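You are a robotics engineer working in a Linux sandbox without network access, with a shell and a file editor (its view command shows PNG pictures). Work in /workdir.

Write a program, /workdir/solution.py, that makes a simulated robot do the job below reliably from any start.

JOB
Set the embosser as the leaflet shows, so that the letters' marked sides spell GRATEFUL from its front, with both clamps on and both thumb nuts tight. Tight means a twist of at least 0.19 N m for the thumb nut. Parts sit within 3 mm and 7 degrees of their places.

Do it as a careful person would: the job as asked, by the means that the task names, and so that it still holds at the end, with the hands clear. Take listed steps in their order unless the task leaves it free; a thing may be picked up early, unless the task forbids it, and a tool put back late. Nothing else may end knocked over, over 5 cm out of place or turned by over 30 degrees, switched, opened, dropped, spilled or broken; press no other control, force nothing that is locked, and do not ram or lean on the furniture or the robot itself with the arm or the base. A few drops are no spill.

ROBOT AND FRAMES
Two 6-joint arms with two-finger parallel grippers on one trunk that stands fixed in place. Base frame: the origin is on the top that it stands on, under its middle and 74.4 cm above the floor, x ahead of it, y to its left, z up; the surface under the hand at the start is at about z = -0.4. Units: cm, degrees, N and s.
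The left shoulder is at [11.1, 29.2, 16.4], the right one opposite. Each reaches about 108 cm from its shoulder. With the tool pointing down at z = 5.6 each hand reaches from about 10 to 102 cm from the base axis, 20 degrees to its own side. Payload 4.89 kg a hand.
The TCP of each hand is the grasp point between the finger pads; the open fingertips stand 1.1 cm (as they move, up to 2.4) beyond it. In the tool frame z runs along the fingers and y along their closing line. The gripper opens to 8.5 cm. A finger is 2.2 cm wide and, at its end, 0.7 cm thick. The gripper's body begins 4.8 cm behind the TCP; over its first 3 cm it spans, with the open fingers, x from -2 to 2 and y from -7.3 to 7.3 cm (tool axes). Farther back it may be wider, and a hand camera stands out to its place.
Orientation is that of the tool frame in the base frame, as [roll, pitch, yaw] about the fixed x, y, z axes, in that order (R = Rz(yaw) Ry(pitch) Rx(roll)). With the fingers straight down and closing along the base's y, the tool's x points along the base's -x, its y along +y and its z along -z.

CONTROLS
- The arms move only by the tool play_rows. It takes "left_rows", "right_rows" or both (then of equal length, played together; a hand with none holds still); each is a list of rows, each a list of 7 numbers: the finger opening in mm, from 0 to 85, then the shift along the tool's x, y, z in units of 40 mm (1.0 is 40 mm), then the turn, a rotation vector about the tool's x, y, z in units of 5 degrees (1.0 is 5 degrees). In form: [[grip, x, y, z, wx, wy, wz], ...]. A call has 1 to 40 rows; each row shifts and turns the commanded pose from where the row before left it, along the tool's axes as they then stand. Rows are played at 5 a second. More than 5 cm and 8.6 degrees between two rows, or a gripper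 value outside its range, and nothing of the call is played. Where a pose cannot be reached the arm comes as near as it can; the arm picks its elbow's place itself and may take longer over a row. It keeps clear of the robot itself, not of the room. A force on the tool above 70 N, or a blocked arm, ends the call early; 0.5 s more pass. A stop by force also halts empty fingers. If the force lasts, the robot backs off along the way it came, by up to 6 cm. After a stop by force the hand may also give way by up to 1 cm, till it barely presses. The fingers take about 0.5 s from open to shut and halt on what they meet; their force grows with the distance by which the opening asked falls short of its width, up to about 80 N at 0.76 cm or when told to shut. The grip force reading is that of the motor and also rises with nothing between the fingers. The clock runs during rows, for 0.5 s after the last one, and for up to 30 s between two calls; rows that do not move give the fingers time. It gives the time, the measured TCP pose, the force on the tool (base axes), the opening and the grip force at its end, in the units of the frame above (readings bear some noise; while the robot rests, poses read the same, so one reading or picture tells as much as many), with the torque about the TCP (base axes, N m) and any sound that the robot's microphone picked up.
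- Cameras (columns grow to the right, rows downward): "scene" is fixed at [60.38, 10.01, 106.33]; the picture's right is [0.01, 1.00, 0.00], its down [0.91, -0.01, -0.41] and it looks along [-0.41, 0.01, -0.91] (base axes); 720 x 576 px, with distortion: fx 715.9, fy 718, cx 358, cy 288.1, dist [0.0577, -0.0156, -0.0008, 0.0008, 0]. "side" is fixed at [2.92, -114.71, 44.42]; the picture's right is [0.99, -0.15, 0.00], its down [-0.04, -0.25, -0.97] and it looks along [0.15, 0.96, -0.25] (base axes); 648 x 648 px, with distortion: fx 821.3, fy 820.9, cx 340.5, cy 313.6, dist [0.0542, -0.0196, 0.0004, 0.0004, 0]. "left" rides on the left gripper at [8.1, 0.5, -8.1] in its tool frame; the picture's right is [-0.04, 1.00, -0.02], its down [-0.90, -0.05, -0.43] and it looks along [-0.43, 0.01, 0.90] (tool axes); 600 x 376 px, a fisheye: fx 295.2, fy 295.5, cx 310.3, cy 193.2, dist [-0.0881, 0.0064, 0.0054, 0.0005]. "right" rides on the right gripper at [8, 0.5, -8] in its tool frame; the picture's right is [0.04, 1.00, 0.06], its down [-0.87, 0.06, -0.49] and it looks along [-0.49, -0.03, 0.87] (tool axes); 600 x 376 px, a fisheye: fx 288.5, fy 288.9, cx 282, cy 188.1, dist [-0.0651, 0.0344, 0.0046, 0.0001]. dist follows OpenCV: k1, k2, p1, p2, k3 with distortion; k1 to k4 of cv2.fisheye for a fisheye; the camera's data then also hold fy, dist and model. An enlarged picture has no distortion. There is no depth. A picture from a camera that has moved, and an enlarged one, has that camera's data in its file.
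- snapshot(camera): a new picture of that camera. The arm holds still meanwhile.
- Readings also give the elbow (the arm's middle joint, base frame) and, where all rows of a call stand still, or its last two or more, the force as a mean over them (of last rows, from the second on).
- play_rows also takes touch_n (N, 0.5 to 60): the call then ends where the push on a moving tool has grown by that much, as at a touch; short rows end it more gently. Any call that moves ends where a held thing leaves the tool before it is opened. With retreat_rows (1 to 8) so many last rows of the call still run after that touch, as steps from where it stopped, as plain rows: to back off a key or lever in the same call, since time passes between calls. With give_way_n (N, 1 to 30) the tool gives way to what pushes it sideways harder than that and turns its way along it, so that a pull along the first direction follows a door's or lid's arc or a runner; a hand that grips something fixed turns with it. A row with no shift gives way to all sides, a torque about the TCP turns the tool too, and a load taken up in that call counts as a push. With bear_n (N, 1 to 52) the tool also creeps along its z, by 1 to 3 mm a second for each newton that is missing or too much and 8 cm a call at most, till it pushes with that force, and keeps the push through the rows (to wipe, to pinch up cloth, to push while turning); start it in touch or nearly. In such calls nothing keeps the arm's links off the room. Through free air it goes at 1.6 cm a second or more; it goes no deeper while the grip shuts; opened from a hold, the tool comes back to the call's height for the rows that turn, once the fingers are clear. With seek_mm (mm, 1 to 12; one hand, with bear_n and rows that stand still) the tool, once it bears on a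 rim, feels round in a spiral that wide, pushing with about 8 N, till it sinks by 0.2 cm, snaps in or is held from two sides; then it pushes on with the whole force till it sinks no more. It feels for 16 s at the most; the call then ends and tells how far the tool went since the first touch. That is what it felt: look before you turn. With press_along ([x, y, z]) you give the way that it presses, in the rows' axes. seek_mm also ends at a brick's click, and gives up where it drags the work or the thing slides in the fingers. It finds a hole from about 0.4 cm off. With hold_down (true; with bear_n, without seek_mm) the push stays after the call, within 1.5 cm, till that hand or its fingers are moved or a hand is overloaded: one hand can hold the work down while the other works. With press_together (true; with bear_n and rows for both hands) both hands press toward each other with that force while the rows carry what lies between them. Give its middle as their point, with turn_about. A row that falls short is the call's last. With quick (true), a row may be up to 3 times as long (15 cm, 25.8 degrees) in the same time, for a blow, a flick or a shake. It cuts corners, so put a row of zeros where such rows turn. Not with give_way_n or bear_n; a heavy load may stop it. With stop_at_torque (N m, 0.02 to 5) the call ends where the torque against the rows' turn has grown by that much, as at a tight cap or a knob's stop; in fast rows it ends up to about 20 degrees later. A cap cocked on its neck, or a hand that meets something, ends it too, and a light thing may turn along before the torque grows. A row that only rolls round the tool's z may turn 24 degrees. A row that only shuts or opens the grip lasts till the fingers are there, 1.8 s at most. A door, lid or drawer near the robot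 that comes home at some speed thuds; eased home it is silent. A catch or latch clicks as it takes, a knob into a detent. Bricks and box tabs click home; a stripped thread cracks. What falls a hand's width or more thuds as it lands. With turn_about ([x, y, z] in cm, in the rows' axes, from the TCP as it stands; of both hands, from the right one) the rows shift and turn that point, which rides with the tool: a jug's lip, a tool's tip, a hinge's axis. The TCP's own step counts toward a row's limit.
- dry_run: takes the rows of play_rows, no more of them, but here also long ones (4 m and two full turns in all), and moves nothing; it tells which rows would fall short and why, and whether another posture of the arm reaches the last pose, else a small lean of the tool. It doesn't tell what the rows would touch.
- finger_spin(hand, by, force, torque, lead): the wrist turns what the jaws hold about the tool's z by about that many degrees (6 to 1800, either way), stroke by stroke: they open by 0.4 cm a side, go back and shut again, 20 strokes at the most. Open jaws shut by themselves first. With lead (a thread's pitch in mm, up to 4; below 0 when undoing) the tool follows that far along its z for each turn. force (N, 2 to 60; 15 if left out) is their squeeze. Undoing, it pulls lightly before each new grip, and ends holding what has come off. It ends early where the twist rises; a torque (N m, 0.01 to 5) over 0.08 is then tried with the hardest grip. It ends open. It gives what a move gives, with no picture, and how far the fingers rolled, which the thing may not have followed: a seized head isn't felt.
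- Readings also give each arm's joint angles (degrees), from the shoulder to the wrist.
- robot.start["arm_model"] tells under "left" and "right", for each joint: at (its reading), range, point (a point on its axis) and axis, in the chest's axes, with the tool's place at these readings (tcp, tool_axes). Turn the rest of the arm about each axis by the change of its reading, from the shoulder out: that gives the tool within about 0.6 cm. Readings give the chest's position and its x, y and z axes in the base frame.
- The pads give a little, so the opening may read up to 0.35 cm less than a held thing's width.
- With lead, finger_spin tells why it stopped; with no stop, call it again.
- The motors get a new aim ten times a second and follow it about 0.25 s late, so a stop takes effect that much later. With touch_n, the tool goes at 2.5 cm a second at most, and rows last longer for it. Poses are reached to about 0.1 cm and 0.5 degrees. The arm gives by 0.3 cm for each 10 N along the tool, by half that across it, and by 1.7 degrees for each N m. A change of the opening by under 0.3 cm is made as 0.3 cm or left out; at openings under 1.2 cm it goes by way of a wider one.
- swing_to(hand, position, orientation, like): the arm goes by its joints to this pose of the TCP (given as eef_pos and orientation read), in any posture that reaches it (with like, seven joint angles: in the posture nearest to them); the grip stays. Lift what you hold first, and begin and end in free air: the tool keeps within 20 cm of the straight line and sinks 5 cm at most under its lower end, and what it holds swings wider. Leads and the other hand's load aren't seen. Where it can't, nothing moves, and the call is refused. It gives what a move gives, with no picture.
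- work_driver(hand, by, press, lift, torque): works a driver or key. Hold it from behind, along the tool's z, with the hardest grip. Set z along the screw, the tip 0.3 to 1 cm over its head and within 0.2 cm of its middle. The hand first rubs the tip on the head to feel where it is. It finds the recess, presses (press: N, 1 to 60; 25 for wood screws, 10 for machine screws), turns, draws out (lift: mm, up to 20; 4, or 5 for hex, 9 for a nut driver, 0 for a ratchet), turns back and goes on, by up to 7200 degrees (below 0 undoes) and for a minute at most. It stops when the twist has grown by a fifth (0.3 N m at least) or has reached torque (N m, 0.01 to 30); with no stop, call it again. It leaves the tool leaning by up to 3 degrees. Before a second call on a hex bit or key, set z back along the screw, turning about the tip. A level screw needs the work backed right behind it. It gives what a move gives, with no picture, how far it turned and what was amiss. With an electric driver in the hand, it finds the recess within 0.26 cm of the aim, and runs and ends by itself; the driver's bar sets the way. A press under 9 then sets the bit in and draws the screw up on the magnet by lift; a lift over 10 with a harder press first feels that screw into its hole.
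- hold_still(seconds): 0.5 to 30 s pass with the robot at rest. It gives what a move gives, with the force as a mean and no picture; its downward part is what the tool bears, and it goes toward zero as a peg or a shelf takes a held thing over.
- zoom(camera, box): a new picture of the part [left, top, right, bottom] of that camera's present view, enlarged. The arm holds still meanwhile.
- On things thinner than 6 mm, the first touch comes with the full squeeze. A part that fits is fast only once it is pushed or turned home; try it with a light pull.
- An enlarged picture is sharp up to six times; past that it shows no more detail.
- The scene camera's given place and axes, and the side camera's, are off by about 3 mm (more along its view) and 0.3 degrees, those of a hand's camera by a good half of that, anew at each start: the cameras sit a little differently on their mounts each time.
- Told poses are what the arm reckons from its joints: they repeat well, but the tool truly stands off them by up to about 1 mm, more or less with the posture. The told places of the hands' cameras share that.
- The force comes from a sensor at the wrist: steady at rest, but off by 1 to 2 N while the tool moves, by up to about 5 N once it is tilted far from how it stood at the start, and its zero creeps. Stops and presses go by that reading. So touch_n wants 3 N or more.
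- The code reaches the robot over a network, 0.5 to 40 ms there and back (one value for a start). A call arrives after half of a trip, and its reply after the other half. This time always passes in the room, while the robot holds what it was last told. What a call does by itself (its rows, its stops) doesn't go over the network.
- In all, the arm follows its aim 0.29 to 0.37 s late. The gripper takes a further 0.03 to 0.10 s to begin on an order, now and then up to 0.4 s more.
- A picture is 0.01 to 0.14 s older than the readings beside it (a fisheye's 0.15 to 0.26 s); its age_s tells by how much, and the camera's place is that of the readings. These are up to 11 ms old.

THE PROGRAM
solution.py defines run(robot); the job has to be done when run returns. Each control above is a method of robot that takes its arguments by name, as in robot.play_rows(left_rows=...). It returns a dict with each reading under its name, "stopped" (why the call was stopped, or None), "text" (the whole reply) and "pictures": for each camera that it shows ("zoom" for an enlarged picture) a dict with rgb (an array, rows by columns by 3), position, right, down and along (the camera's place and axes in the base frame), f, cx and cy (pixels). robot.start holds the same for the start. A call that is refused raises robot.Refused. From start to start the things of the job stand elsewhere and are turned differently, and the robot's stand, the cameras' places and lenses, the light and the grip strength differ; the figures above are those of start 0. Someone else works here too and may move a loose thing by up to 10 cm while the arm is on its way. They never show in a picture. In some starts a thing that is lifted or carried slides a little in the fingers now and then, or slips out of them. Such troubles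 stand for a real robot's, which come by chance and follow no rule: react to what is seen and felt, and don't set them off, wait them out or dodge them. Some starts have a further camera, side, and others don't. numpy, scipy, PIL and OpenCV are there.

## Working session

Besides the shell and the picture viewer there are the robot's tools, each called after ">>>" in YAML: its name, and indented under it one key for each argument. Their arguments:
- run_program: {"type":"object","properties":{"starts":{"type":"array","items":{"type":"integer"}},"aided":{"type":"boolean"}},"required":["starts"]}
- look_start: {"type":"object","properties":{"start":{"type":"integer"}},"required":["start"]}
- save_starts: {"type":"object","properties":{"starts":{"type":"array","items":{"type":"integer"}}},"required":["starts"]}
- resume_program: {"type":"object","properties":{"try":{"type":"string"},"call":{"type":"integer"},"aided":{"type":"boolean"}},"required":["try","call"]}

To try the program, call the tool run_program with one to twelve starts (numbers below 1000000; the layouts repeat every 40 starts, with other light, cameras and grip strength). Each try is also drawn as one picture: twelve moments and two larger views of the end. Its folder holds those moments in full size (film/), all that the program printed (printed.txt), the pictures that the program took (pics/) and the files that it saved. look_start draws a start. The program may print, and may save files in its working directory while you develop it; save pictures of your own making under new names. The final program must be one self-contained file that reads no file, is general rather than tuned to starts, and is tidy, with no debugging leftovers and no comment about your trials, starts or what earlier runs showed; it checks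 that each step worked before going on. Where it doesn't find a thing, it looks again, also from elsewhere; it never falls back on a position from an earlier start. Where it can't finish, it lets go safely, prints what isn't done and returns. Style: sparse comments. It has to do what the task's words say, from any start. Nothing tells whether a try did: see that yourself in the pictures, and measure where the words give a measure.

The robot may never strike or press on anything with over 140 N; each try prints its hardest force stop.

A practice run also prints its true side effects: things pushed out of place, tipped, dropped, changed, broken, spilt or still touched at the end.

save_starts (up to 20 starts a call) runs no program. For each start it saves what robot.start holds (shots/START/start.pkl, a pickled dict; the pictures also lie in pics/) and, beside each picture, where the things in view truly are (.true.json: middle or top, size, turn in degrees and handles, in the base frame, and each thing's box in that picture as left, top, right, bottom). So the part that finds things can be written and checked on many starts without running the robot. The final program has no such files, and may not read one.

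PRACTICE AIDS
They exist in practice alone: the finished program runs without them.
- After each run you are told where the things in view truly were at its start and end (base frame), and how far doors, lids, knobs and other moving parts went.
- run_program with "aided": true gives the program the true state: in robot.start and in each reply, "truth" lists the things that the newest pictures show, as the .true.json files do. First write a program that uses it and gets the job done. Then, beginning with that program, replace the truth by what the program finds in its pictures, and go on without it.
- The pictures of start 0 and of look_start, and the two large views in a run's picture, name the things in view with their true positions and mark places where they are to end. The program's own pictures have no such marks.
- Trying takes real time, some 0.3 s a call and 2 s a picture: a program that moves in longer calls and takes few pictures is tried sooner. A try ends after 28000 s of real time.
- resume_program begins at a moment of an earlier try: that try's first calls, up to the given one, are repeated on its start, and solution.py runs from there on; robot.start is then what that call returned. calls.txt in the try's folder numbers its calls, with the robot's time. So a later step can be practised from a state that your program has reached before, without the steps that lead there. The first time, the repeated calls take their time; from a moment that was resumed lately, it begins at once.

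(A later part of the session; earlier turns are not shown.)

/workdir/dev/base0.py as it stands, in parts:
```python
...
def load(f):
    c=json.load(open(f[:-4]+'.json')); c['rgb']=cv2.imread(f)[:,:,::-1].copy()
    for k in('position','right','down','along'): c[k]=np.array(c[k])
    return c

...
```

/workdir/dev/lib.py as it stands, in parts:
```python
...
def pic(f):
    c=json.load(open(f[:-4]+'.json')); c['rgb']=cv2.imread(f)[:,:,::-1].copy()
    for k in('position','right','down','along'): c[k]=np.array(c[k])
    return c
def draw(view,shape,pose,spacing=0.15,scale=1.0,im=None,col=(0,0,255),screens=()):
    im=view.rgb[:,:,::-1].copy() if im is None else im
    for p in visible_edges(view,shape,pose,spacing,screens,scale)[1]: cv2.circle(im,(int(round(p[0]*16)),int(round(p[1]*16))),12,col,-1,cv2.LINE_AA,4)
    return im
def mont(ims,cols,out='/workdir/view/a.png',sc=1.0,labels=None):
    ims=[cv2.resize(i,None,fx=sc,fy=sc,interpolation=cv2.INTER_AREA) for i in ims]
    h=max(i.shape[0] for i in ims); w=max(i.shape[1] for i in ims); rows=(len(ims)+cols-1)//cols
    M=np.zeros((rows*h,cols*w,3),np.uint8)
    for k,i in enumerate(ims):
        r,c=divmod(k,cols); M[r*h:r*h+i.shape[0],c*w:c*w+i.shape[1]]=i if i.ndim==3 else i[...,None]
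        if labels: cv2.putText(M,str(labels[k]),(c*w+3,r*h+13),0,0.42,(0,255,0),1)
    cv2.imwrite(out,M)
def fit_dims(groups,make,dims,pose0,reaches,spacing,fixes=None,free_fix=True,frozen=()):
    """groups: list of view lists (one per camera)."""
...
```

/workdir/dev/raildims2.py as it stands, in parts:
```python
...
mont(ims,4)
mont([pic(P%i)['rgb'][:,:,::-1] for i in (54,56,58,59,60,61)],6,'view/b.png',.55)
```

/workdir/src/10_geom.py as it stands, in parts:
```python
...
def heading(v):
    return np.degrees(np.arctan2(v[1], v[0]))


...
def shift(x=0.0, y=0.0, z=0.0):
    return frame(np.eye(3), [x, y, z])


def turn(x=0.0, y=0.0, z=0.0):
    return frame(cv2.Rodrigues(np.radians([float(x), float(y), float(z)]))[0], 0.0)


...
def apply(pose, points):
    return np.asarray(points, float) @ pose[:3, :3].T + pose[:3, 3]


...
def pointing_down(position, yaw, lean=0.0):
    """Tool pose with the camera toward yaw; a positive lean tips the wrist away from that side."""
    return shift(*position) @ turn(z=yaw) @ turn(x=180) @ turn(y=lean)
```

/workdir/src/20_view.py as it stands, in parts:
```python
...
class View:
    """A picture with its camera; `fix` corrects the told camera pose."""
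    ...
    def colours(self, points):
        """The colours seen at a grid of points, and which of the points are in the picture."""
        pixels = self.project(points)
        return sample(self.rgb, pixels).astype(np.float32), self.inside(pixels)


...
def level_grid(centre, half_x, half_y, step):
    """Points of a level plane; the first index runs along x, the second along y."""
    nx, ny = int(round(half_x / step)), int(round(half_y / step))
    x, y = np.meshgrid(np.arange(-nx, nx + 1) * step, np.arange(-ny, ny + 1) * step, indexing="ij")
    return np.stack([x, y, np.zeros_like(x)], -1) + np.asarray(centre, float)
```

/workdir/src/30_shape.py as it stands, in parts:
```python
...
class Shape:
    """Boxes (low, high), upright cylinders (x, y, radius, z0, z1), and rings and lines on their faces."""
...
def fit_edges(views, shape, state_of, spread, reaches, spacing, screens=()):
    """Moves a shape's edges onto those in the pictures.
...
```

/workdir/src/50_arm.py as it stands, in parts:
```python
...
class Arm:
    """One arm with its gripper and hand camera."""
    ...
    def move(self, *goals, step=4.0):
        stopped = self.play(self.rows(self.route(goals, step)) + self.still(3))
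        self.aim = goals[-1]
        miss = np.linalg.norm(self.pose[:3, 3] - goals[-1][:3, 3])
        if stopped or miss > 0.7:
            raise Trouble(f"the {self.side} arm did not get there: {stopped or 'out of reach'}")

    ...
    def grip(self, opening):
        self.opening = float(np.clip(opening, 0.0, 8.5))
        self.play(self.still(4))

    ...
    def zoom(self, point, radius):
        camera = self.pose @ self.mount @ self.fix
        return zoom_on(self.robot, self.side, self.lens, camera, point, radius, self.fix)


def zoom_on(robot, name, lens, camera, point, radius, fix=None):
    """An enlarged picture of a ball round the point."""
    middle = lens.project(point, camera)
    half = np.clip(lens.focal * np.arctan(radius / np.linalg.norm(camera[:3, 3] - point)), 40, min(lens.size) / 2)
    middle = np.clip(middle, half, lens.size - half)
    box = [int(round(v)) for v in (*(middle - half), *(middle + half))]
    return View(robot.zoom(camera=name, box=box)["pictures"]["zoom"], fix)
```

View /workdir/view/a.png

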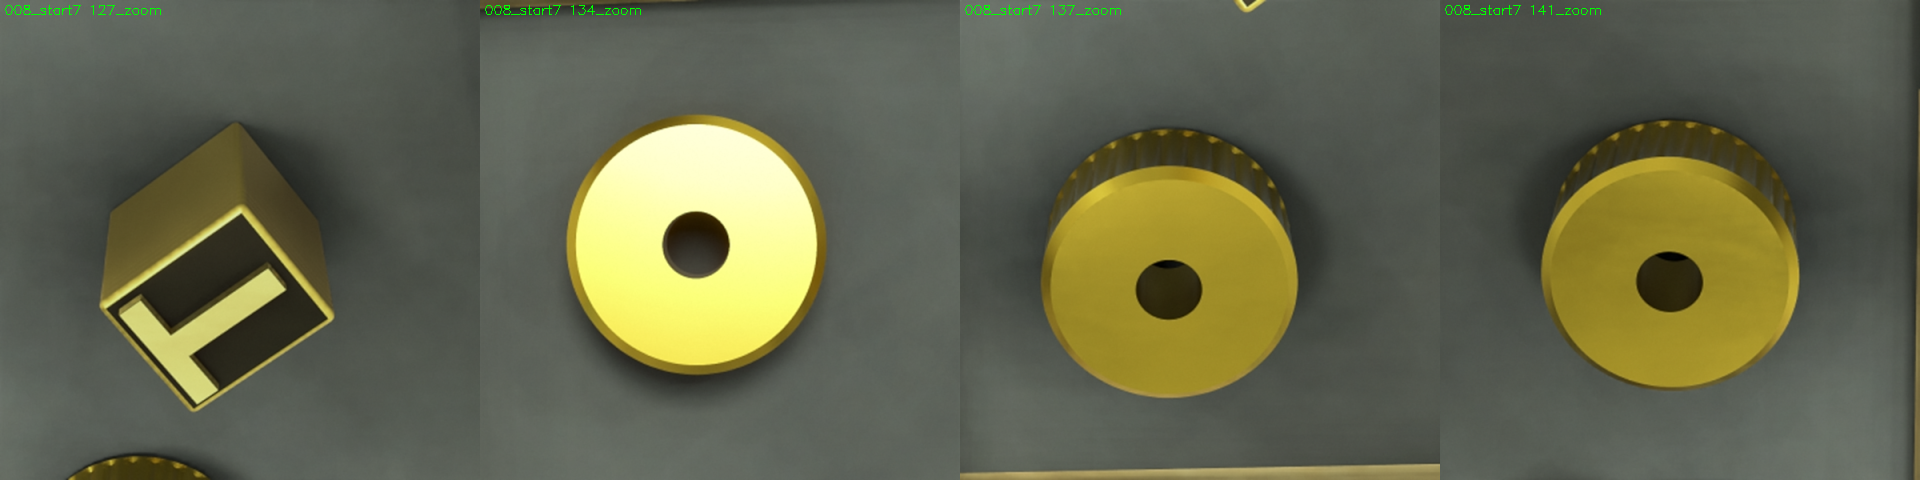

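```bash
cd /workdir; cat > dev/partdims.py <<'E'
from lib import *
fix=shift(.205,-.145,-.045)@turn(.07,.05,-.25)
fs=sorted(glob.glob('runs/008_start7/pics/*zoom.png')); items=[eval(l[5:]) for l in open('runs/008_start7/printed.txt') if l.startswith('ITEM')]
def ml(d):
    d=type('D',(),d); c=[(-d.w+d.b,-d.d+d.b,d.h),(d.w-d.b,-d.d+d.b,d.h),(d.w-d.b,d.d-d.b,d.h),(-d.w+d.b,d.d-d.b,d.h)]
    return Shape(boxes=[((-d.w,-d.d,0),(d.w,d.d,d.h-.025))],lines=[(c[i],c[i-1]) for i in range(4)])
def mc(d):
    d=type('D',(),d)
    return Shape(boxes=[((-d.a,-d.w,0),(d.b,d.w,d.t)),((d.b,-d.w2,0),(d.c,d.w2,d.h))],rings=[(0,0,d.r,d.t)])
def mn(d):
    d=type('D',(),d)
    return Shape(cylinders=[(0,0,d.R,d.z0,d.z1)],rings=[(0,0,d.r,d.h),(0,0,d.r2,d.h)])
Wd=dict(g=1.9,r=1.7,a=2.0,t=1.6,e=1.5,f=1.4,u=1.8,l=1.3,p=1.6,k=1.7)
ims=[];gl=[];k=0;out={}
for name,c,yaw,n in items:
    V=[View(pic(f),fix) for f in fs[k:k+n]]; k+=n
    p=shift(c[0],c[1],0.03)@turn(z=yaw); fr=[]
    if 'letter' in name: mk,d=ml,dict(w=Wd[name[7]]/2,d=.935,b=.065,h=2.6 if name[7] not in 'kp' else 2.45)
    elif 'clamp' in name: mk,d=mc,dict(a=1.25,w=.93,w2=.93,b=2.6,c=4.15,t=1.0,h=2.3,r=.38); p=p@shift(x=-1.45)
    else: mk,d,fr=mn,dict(R=1.35,z0=.1,z1=1.2,h=1.3,r=.35,r2=1.24),['h']
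    (p,_,_),s=fit_edges(V,mk(d),lambda x:(shift(*x[:3])@p@turn(z=x[3]),1.0,None),[.2,.2,.1,3],[.25,.2,.15,.1],.08)
    print(name,c,end=' '); d,s=fit_dims([V],mk,d,p,[.07,.05,.05,.04,.04,.03,.03,.03],.04,fixes=[fix],free_fix=False,frozen=fr); p=s[0][0]
    ims.append(draw(V[-1],mk(d),p,.1))
    if 'letter' in name:
        out[name[7].upper()]=(d,p,fs[k-n:k])
        if n==3:
            zs=np.arange(0,.25,.01); cc=[np.corrcoef(*[v.colours(apply(p,level_grid([0,0,d['h']+z],d['w']-.15,.75,.02)))[0].mean(2).ravel() for v in V[1:]])[0,1] for z in zs]; print('   relief',zs[np.argmax(cc)])
        gl.append(V[0].colours(apply(p,level_grid([0,0,d['h']+.11],1.1,1.1,.012)))[0].astype(np.uint8).transpose(1,0,2)[:,:,::-1])
pickle.dump(out,open('dev/letters.pkl','wb'))
mont([cv2.resize(i,(366,366)) for i in (ims[3],ims[7],ims[9],ims[10],ims[11])]+[np.hstack(gl[i:i+2]) for i in range(0,10,2)],5)
E
python3 dev/partdims.py | sed 's/fix.*//'
cat src/10_geom.py src/20_view.py src/50_arm.py > solution.py; cat >> solution.py <<'E'
def run(robot):
    A=Arm(robot,'right'); S=View(robot.start['pictures']['side'])
    P=np.array([42,-30,42.]); b=heading(P-S.eye)
    A.move(shift(z=10)@A.aim); A.grip(2.6)
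    for yaw in (b+180,b+90):
        A.move(pointing_down(P,yaw)); print(A.pose.tolist())
        zoom_on(robot,'side',S,S.pose,P+[0,0,2],5); zoom_on(robot,'side',S,S.pose,P+[0,0,10],14)
    print('\n'*3000)
E
```

```text
letter l stamp [27.7, 41.2, 1.4] share 0.87 {'w': 0.672, 'd': 0.932, 'b': 0.081, 'h': 2.608}
[27.759 41.157 -0.109] -2.57 
letter k [24.9, 37.4, 1.2] share 0.85 {'w': 0.848, 'd': 0.935, 'b': 0.074, 'h': 2.46}
[24.88  37.348 -0.079] -134.54 
letter u stamp [31.9, 36.3, 1.4] share 0.69 {'w': 0.914, 'd': 0.94, 'b': 0.082, 'h': 2.599}
[31.97  36.284 -0.12 ] 16.99 
   relief 0.24
letter e stamp [36.1, 34.7, 1.4] share 0.62 {'w': 0.735, 'd': 0.918, 'b': 0.048, 'h': 2.707}
[36.086 34.647 -0.204] 41.2 
   relief 0.14
letter a stamp [20.1, 33.4, 1.4] share 0.76 {'w': 0.989, 'd': 0.927, 'b': 0.047, 'h': 2.604}
[ 2.0083e+01  3.3359e+01 -1.6000e-02] 156.6 
letter r stamp [27.2, 33.2, 1.4] share 0.63 {'w': 0.852, 'd': 0.926, 'b': 0.077, 'h': 2.613}
[27.227 33.233 -0.052] 38.31 
   relief 0.21
letter p stamp [31.8, 30.5, 1.3] share 0.57 {'w': 0.783, 'd': 0.94, 'b': 0.092, 'h': 2.437}
[31.864 30.485 -0.063] -134.56 
   relief 0.19
letter g stamp [24.5, 29.9, 1.4] share 0.73 {'w': 0.953, 'd': 0.931, 'b': 0.044, 'h': 2.661}
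[24.471 29.846 -0.132] -83.98 
   relief 0.21
letter f stamp [27.6, 27.6, 1.4] share 0.70 {'w': 0.71, 'd': 0.94, 'b': 0.069, 'h': 2.625}
[27.662 27.618 -0.041] -89.45 
   relief 0.16
thumb nut [23.1, -19.2, 0.6] share 0.69 {'R': 1.402, 'z0': 0.043, 'z1': 1.172, 'h': 1.3, 'r': 0.352, 'r2': 1.294}
[ 23.048 -19.192  -0.087] 142.0 
end clamp [28.4, -24.9, 1.1] share 0.62 {'a': 1.252, 'w': 0.939, 'w2': 0.936, 'b': 2.712, 'c': 4.237, 't': 1.046, 'h': 2.412, 'r': 0.379}
[ 28.701 -26.356  -0.129] 102.89 
end clamp [33.3, -24.9, 1.1] share 0.59 {'a': 1.241, 'w': 0.929, 'w2': 0.93, 'b': 2.62, 'c': 4.143, 't': 1.287, 'h': 2.582, 'r': 0.377}
[ 33.611 -26.268  -0.222] 104.32 
letter t stamp [23.7, -27.4, 1.3] share 0.72 {'w': 0.83, 'd': 0.947, 'b': 0.082, 'h': 2.585}
[ 23.682 -27.449  -0.078] -52.69 
   relief 0.19
thumb nut [22.8, -32.1, 0.6] share 0.51 {'R': 1.361, 'z0': -0.055, 'z1': 1.095, 'h': 1.3, 'r': 0.352, 'r2': 1.282}
[ 2.2743e+01 -3.2134e+01 -2.0000e-03] -165.0 
```

>>> run_program:
  starts: [0]

```text
start 0: the program ran to its end; ended at 12 s after 8 calls; force stops 0; side effects: none; picture: runs/009_start0/film.png
truly, at the start (base frame, cm): letter g stamp middle [28.4, 28.1, 1.5], turned 37.0 degrees; letter r stamp middle [28.0, 32.2, 1.5], turned -174.0 degrees; letter a stamp middle [22.9, 25.7, 1.5], turned -2.0 degrees; letter t stamp middle [13.0, -18.8, 1.4], turned 55.0 degrees; letter e stamp middle [31.6, 39.4, 1.5], turned -31.0 degrees; letter f stamp middle [32.4, 29.0, 1.5], turned -134.0 degrees; letter u stamp middle [25.4, 38.4, 1.5], turned 156.0 degrees; letter l stamp middle [21.3, 37.5, 1.5], turned 178.0 degrees; end clamp middle [17.8, -17.9, 1.2], turned -108.0 degrees; end clamp middle [24.3, -15.9, 1.2], turned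 82.0 degrees; thumb nut middle [11.5, -13.2, 0.8], turned -34.0 degrees; thumb nut middle [14.6, -24.4, 0.8], turned -62.0 degrees; leaflet middle [58.3, -6.6, 12.0], turned -84.0 degrees; bead jar middle [50.3, 25.2, 4.7], turned -154.0 degrees; bead jar middle [60.3, -41.5, 4.7], turned 72.0 degrees; letter p stamp middle [32.0, 33.4, 1.4], turned -76.0 degrees
truly, at the end (base frame, cm): letter g stamp middle [28.4, 28.1, 1.5], turned 37.0 degrees; letter r stamp middle [28.0, 32.2, 1.5], turned -174.0 degrees; letter a stamp middle [22.9, 25.7, 1.5], turned -2.0 degrees; letter t stamp middle [13.0, -18.8, 1.4], turned 55.0 degrees; letter e stamp middle [31.6, 39.4, 1.5], turned -31.0 degrees; letter f stamp middle [32.4, 29.0, 1.5], turned -134.0 degrees; letter u stamp middle [25.4, 38.4, 1.5], turned 156.0 degrees; letter l stamp middle [21.3, 37.5, 1.5], turned 178.0 degrees; end clamp middle [17.8, -17.9, 1.2], turned -108.0 degrees; end clamp middle [24.3, -15.9, 1.2], turned 82.0 degrees; thumb nut middle [11.5, -13.2, 0.8], turned -34.0 degrees; thumb nut middle [14.6, -24.4, 0.8], turned -62.0 degrees; bead jar middle [50.3, 25.2, 4.7], turned -154.0 degrees; letter p stamp middle [32.0, 33.4, 1.4], turned -76.0 degrees; bead jar middle [60.3, -41.5, 4.7], turned 72.0 degrees; leaflet middle [58.3, -6.6, 12.0], turned -84.0 degrees
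```

```bash
cd /workdir; cat > dev/grip.py <<'E'
from lib import *
d=sorted(glob.glob('runs/*'))[-1]; fs=sorted(glob.glob(d+'/pics/*zoom.png')); Ps=[np.array(eval(l)) for l in open(d+'/printed.txt') if l.strip()]
ims=[]
for i,f in enumerate(fs):
    v=View(pic(f)); h,c=((5,-2),(14,-10))[i%2]; n=450
    a,b=np.meshgrid(np.linspace(-h,h,n),np.linspace(c-h,c+h,n))
    g=np.stack([0*a,a,b] if i<2 else [a,0*a,b],-1)
    im=(255*(v.colours(apply(Ps[i//2],g))[0]/255)**.5).astype(np.uint8)[:,:,::-1].copy(); o=im.copy()
    for t in range(-30,30,1 if h==5 else 2):
        x=int((t+h)/(2*h)*n); y=int((t-c+h)/(2*h)*n); cv2.line(o,(x,0),(x,n),(0,0,255)); cv2.line(o,(0,y),(n,y),(0,0,255)); cv2.putText(im,str(t),(x,10),0,.35,(255,0,0)); cv2.putText(im,str(t),(0,y),0,.35,(255,0,0))
    ims.append(cv2.addWeighted(im,.8,o,.2,0))
mont(ims,4,'view/b.png')
E
python3 dev/grip.py
```

```text
(no output)
```

View /workdir/view/a.png

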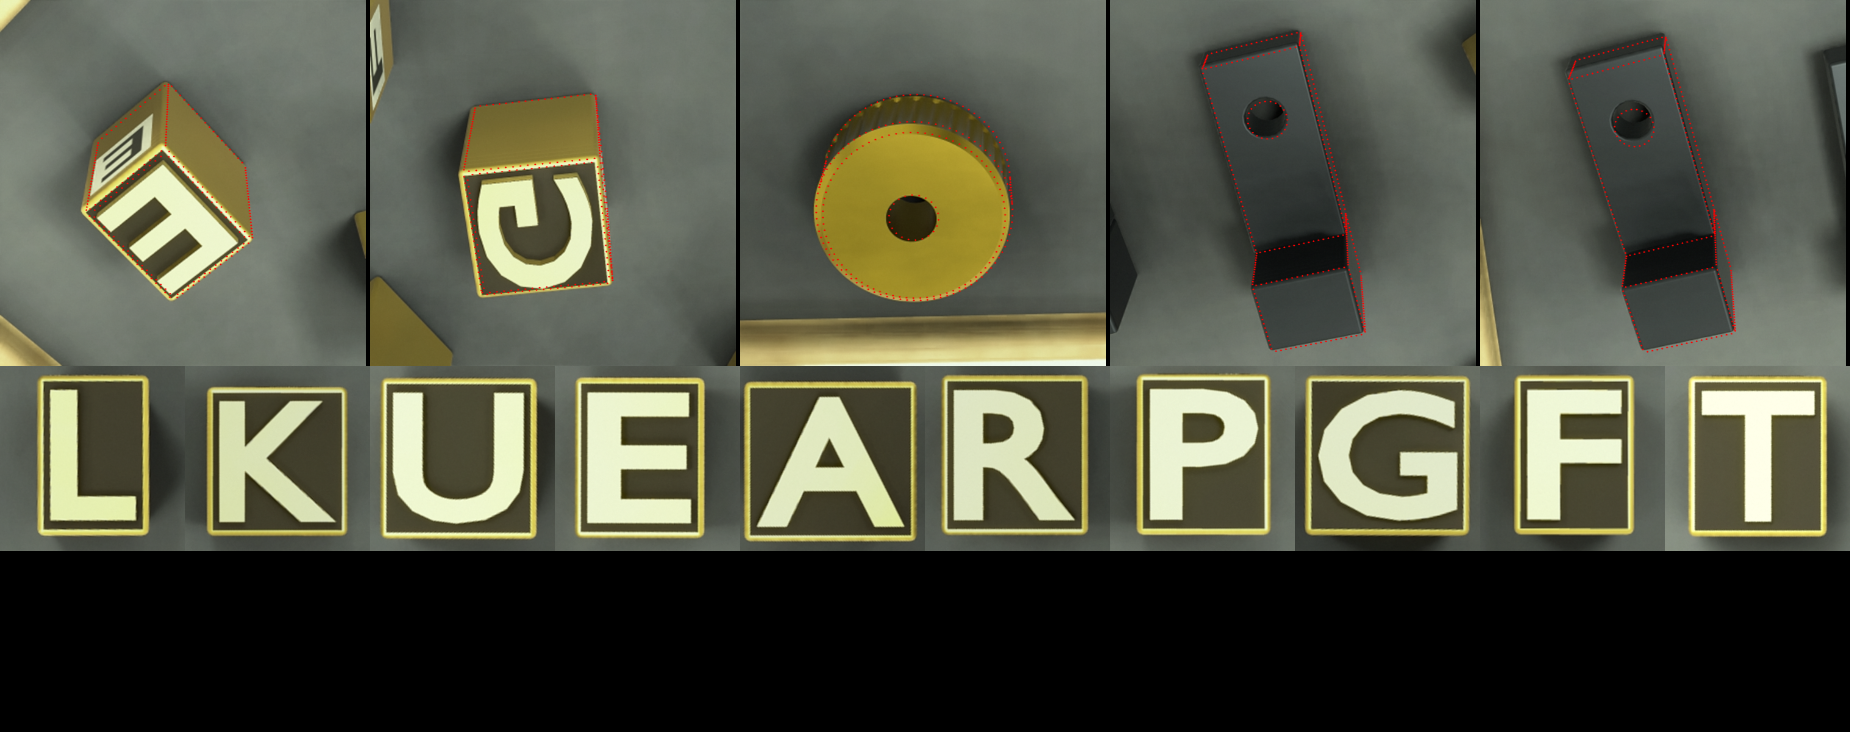

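View /workdir/view/b.png

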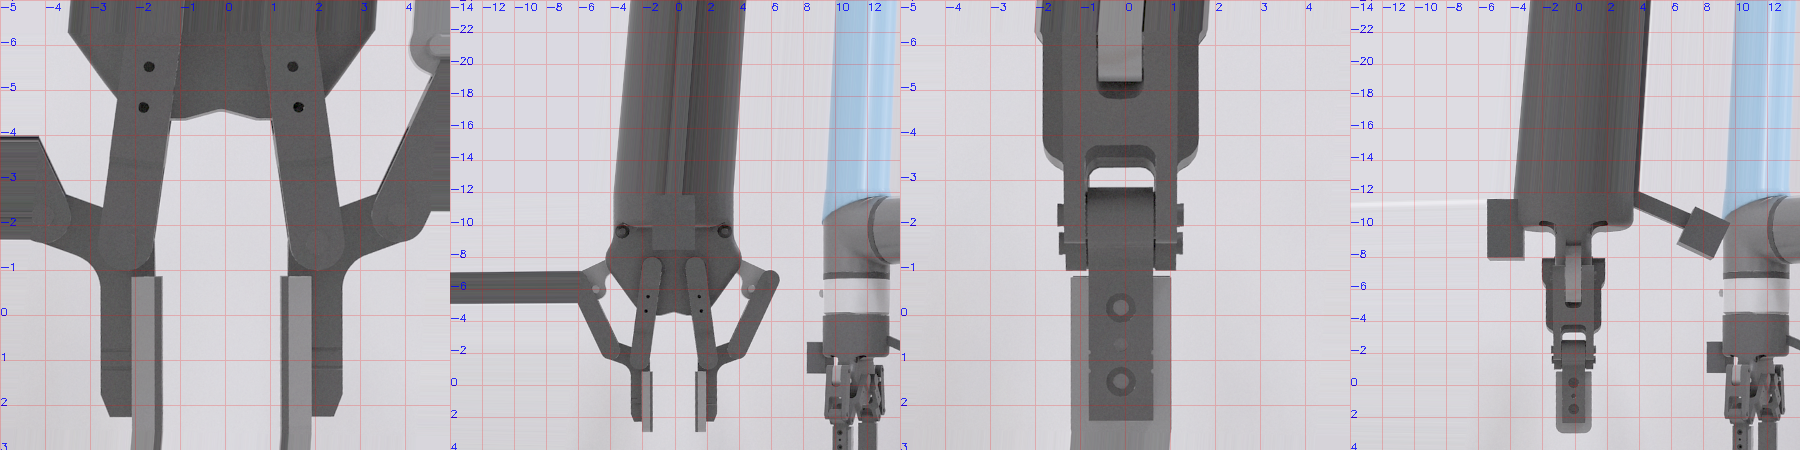

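```bash
cd /workdir; ls src dev runs; cat > dev/nominal.py <<'E'
from lib import *
rows=[]
for s in range(40):
    th={}
    for f in glob.glob(f'shots/{s}/pics/*.true.json'):
        for t in json.load(open(f))['things']: th[t['name']]=t
    rows.append([th[f'letter {c} stamp']['size'][0] for c in 'grateful']+th['letter g stamp']['size'][1:]+th['end clamp']['size']+th['thumb nut']['size'][1:])
M=np.array(rows); d=M.mean(0)
for i in range(50):
    s=M@d/(d@d); d=s@M/(s@s)
from scipy.optimize import least_squares
r=least_squares(lambda x:np.r_[(np.maximum(np.abs(np.outer(x[:40],x[40:])-M)-.046,0)).ravel(),(x[48]-1.8)*10,.002*(x[:40]-s)],np.r_[s,d])
print(np.round(r.x[:40],3)); print(dict(zip(list('GRATEFUL')+['d','h','cl','cw','ch','nd','nh'],np.round(r.x[40:],3).tolist())),r.cost, r.x[40:48].sum())
np.save('dev/scales.npy',r.x[:40])
out=pickle.load(open('dev/letters.pkl','rb')); fix=shift(.205,-.145,-.045)@turn(.07,.05,-.25); G={}
for c,(d,p,fs) in out.items():
    v=View(pic(fs[0]),fix); st=.005
    im=v.colours(apply(p,level_grid([0,0,d['h']+.19],1.1,1.1,st)))[0].mean(2)
    g=level_grid([0,0,0],1.1,1.1,st); m=(np.abs(g[...,0])<d['w']-.05)&(np.abs(g[...,1])<.88)
    thr=(np.percentile(im[m],90)+np.percentile(im[m],15))/2
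    b=cv2.morphologyEx(((im>thr)).astype(np.uint8),cv2.MORPH_OPEN,np.ones((25,25),np.uint8)); 
    lab,n=ndimage.label((im>thr)&m); k=np.bincount(lab[(b>0)&(lab>0)]).argmax()
    cs,_=cv2.findContours((lab==k).astype(np.uint8),cv2.RETR_LIST,cv2.CHAIN_APPROX_NONE)
    P=[(cv2.approxPolyDP(x,4,True)[:,0,::-1]*st-1.1)/1.04 for x in cs if len(x)>60][::-1]
    lo,hi=P[0].min(0),P[0].max(0); P=[q-(lo+hi)/2 for q in P]
    print(c,np.round((lo+hi)/2,3),np.round(hi-lo,3),round(2*d['w']/1.04-(hi-lo)[0],3))
    G[c]=[np.round(q*100).astype(int).tolist() for q in P]
for c in G: print(c,' / '.join(' '.join(f'{x},{y}' for x,y in q) for q in G[c]))
E
python3 dev/nominal.py
```

```text
dev:
base0.py
cam.py
fix7.pkl
fix7b.pkl
fix7c.pkl
fix7d.pkl
grip.py
letters.pkl
lib.py
mont.py
partdims.py
raildims.py
raildims2.py
raildims3.py
raildims4.py
stats.py
stats2.py

runs:
003_start7
004_start7
005_start7
006_start7
007_start47
008_start7
009_start0

src:
10_geom.py
20_view.py
30_shape.py
50_arm.py
[1.035 1.058 1.044 1.017 1.023 0.975 0.923 1.074 1.066 0.947 1.013 1.048
 0.975 1.013 0.937 0.987 1.035 0.923 1.074 1.004 1.074 0.932 1.035 1.035
 0.975 0.923 0.98  1.044 0.987 0.958 1.058 0.987 0.958 0.958 0.958 1.035
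 0.958 0.958 1.004 1.013]
{'G': 1.855, 'R': 1.659, 'A': 1.96, 'T': 1.552, 'E': 1.458, 'F': 1.358, 'U': 1.755, 'L': 1.252, 'd': 1.8, 'h': 2.611, 'cl': 5.225, 'cw': 1.805, 'ch': 2.209, 'nd': 2.611, 'nh': 1.252} 5.896978338870477e-07 12.848433539741194
L [ 0.007 -0.036] [0.976 1.495] 0.316
K [-0.005  0.034] [1.327 1.385] 0.304
U [-0.048 -0.005] [1.5 1.5] 0.257
E [-0.079 -0.01 ] [1.149 1.5  ] 0.264
A [-0.019  0.038] [1.673 1.49 ] 0.23
R [-0.038 -0.038] [1.375 1.49 ] 0.263
P [ 0.017 -0.048] [1.236 1.5  ] 0.27
G [-0.    -0.034] [1.587 1.49 ] 0.247
F [ 0.019 -0.043] [1.077 1.481] 0.289
T [ 0.005 -0.026] [1.288 1.495] 0.309
L -49,-75 -19,-74 -18,47 48,47 49,74 -48,75
K -65,-69 -38,-68 -37,-17 14,-69 51,-69 -12,-3 66,69 25,68 -36,12 -38,69 -66,69
U -74,-75 -41,-74 -40,28 -26,42 -2,48 26,42 37,34 39,27 41,-74 75,-74 75,14 70,39 55,59 31,71 0,75 -29,72 -54,60 -69,42 -75,17
E -57,-75 56,-74 55,-47 -22,-47 -22,-14 52,-14 53,12 -21,13 -23,46 57,48 57,75 -57,75
A -84,75 -13,-74 9,-75 84,74 50,74 28,33 -30,33 -51,74 / 15,6 -2,-26 -17,6
R -69,-75 -4,-73 21,-61 30,-49 34,-29 26,-7 12,4 26,18 69,75 29,74 -6,28 -16,18 -28,14 -36,14 -36,74 -69,74 / -36,-48 -35,-13 -13,-15 -3,-22 0,-33 -6,-44 -14,-47
P 26,-72 46,-62 58,-48 62,-32 58,-12 46,1 25,11 -24,14 -25,75 -61,75 -62,-75 0,-75 / -25,-47 -24,-13 8,-14 17,-17 22,-24 23,-37 12,-46
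G -72,-30 -51,-54 -24,-69 24,-75 42,-72 75,-62 76,-32 27,-47 13,-48 -10,-44 -27,-35 -39,-21 -45,0 -40,20 -26,35 -10,44 21,48 45,44 46,25 15,23 15,-3 79,-3 79,62 46,72 12,75 -23,69 -52,54 -72,31 -79,-1
F 54,-74 53,-47 -16,-45 -15,-18 53,-18 54,9 -15,10 -16,74 -53,74 -54,-74
T -64,-75 64,-74 64,-48 15,-46 14,75 -15,74 -15,-46 -64,-48
```

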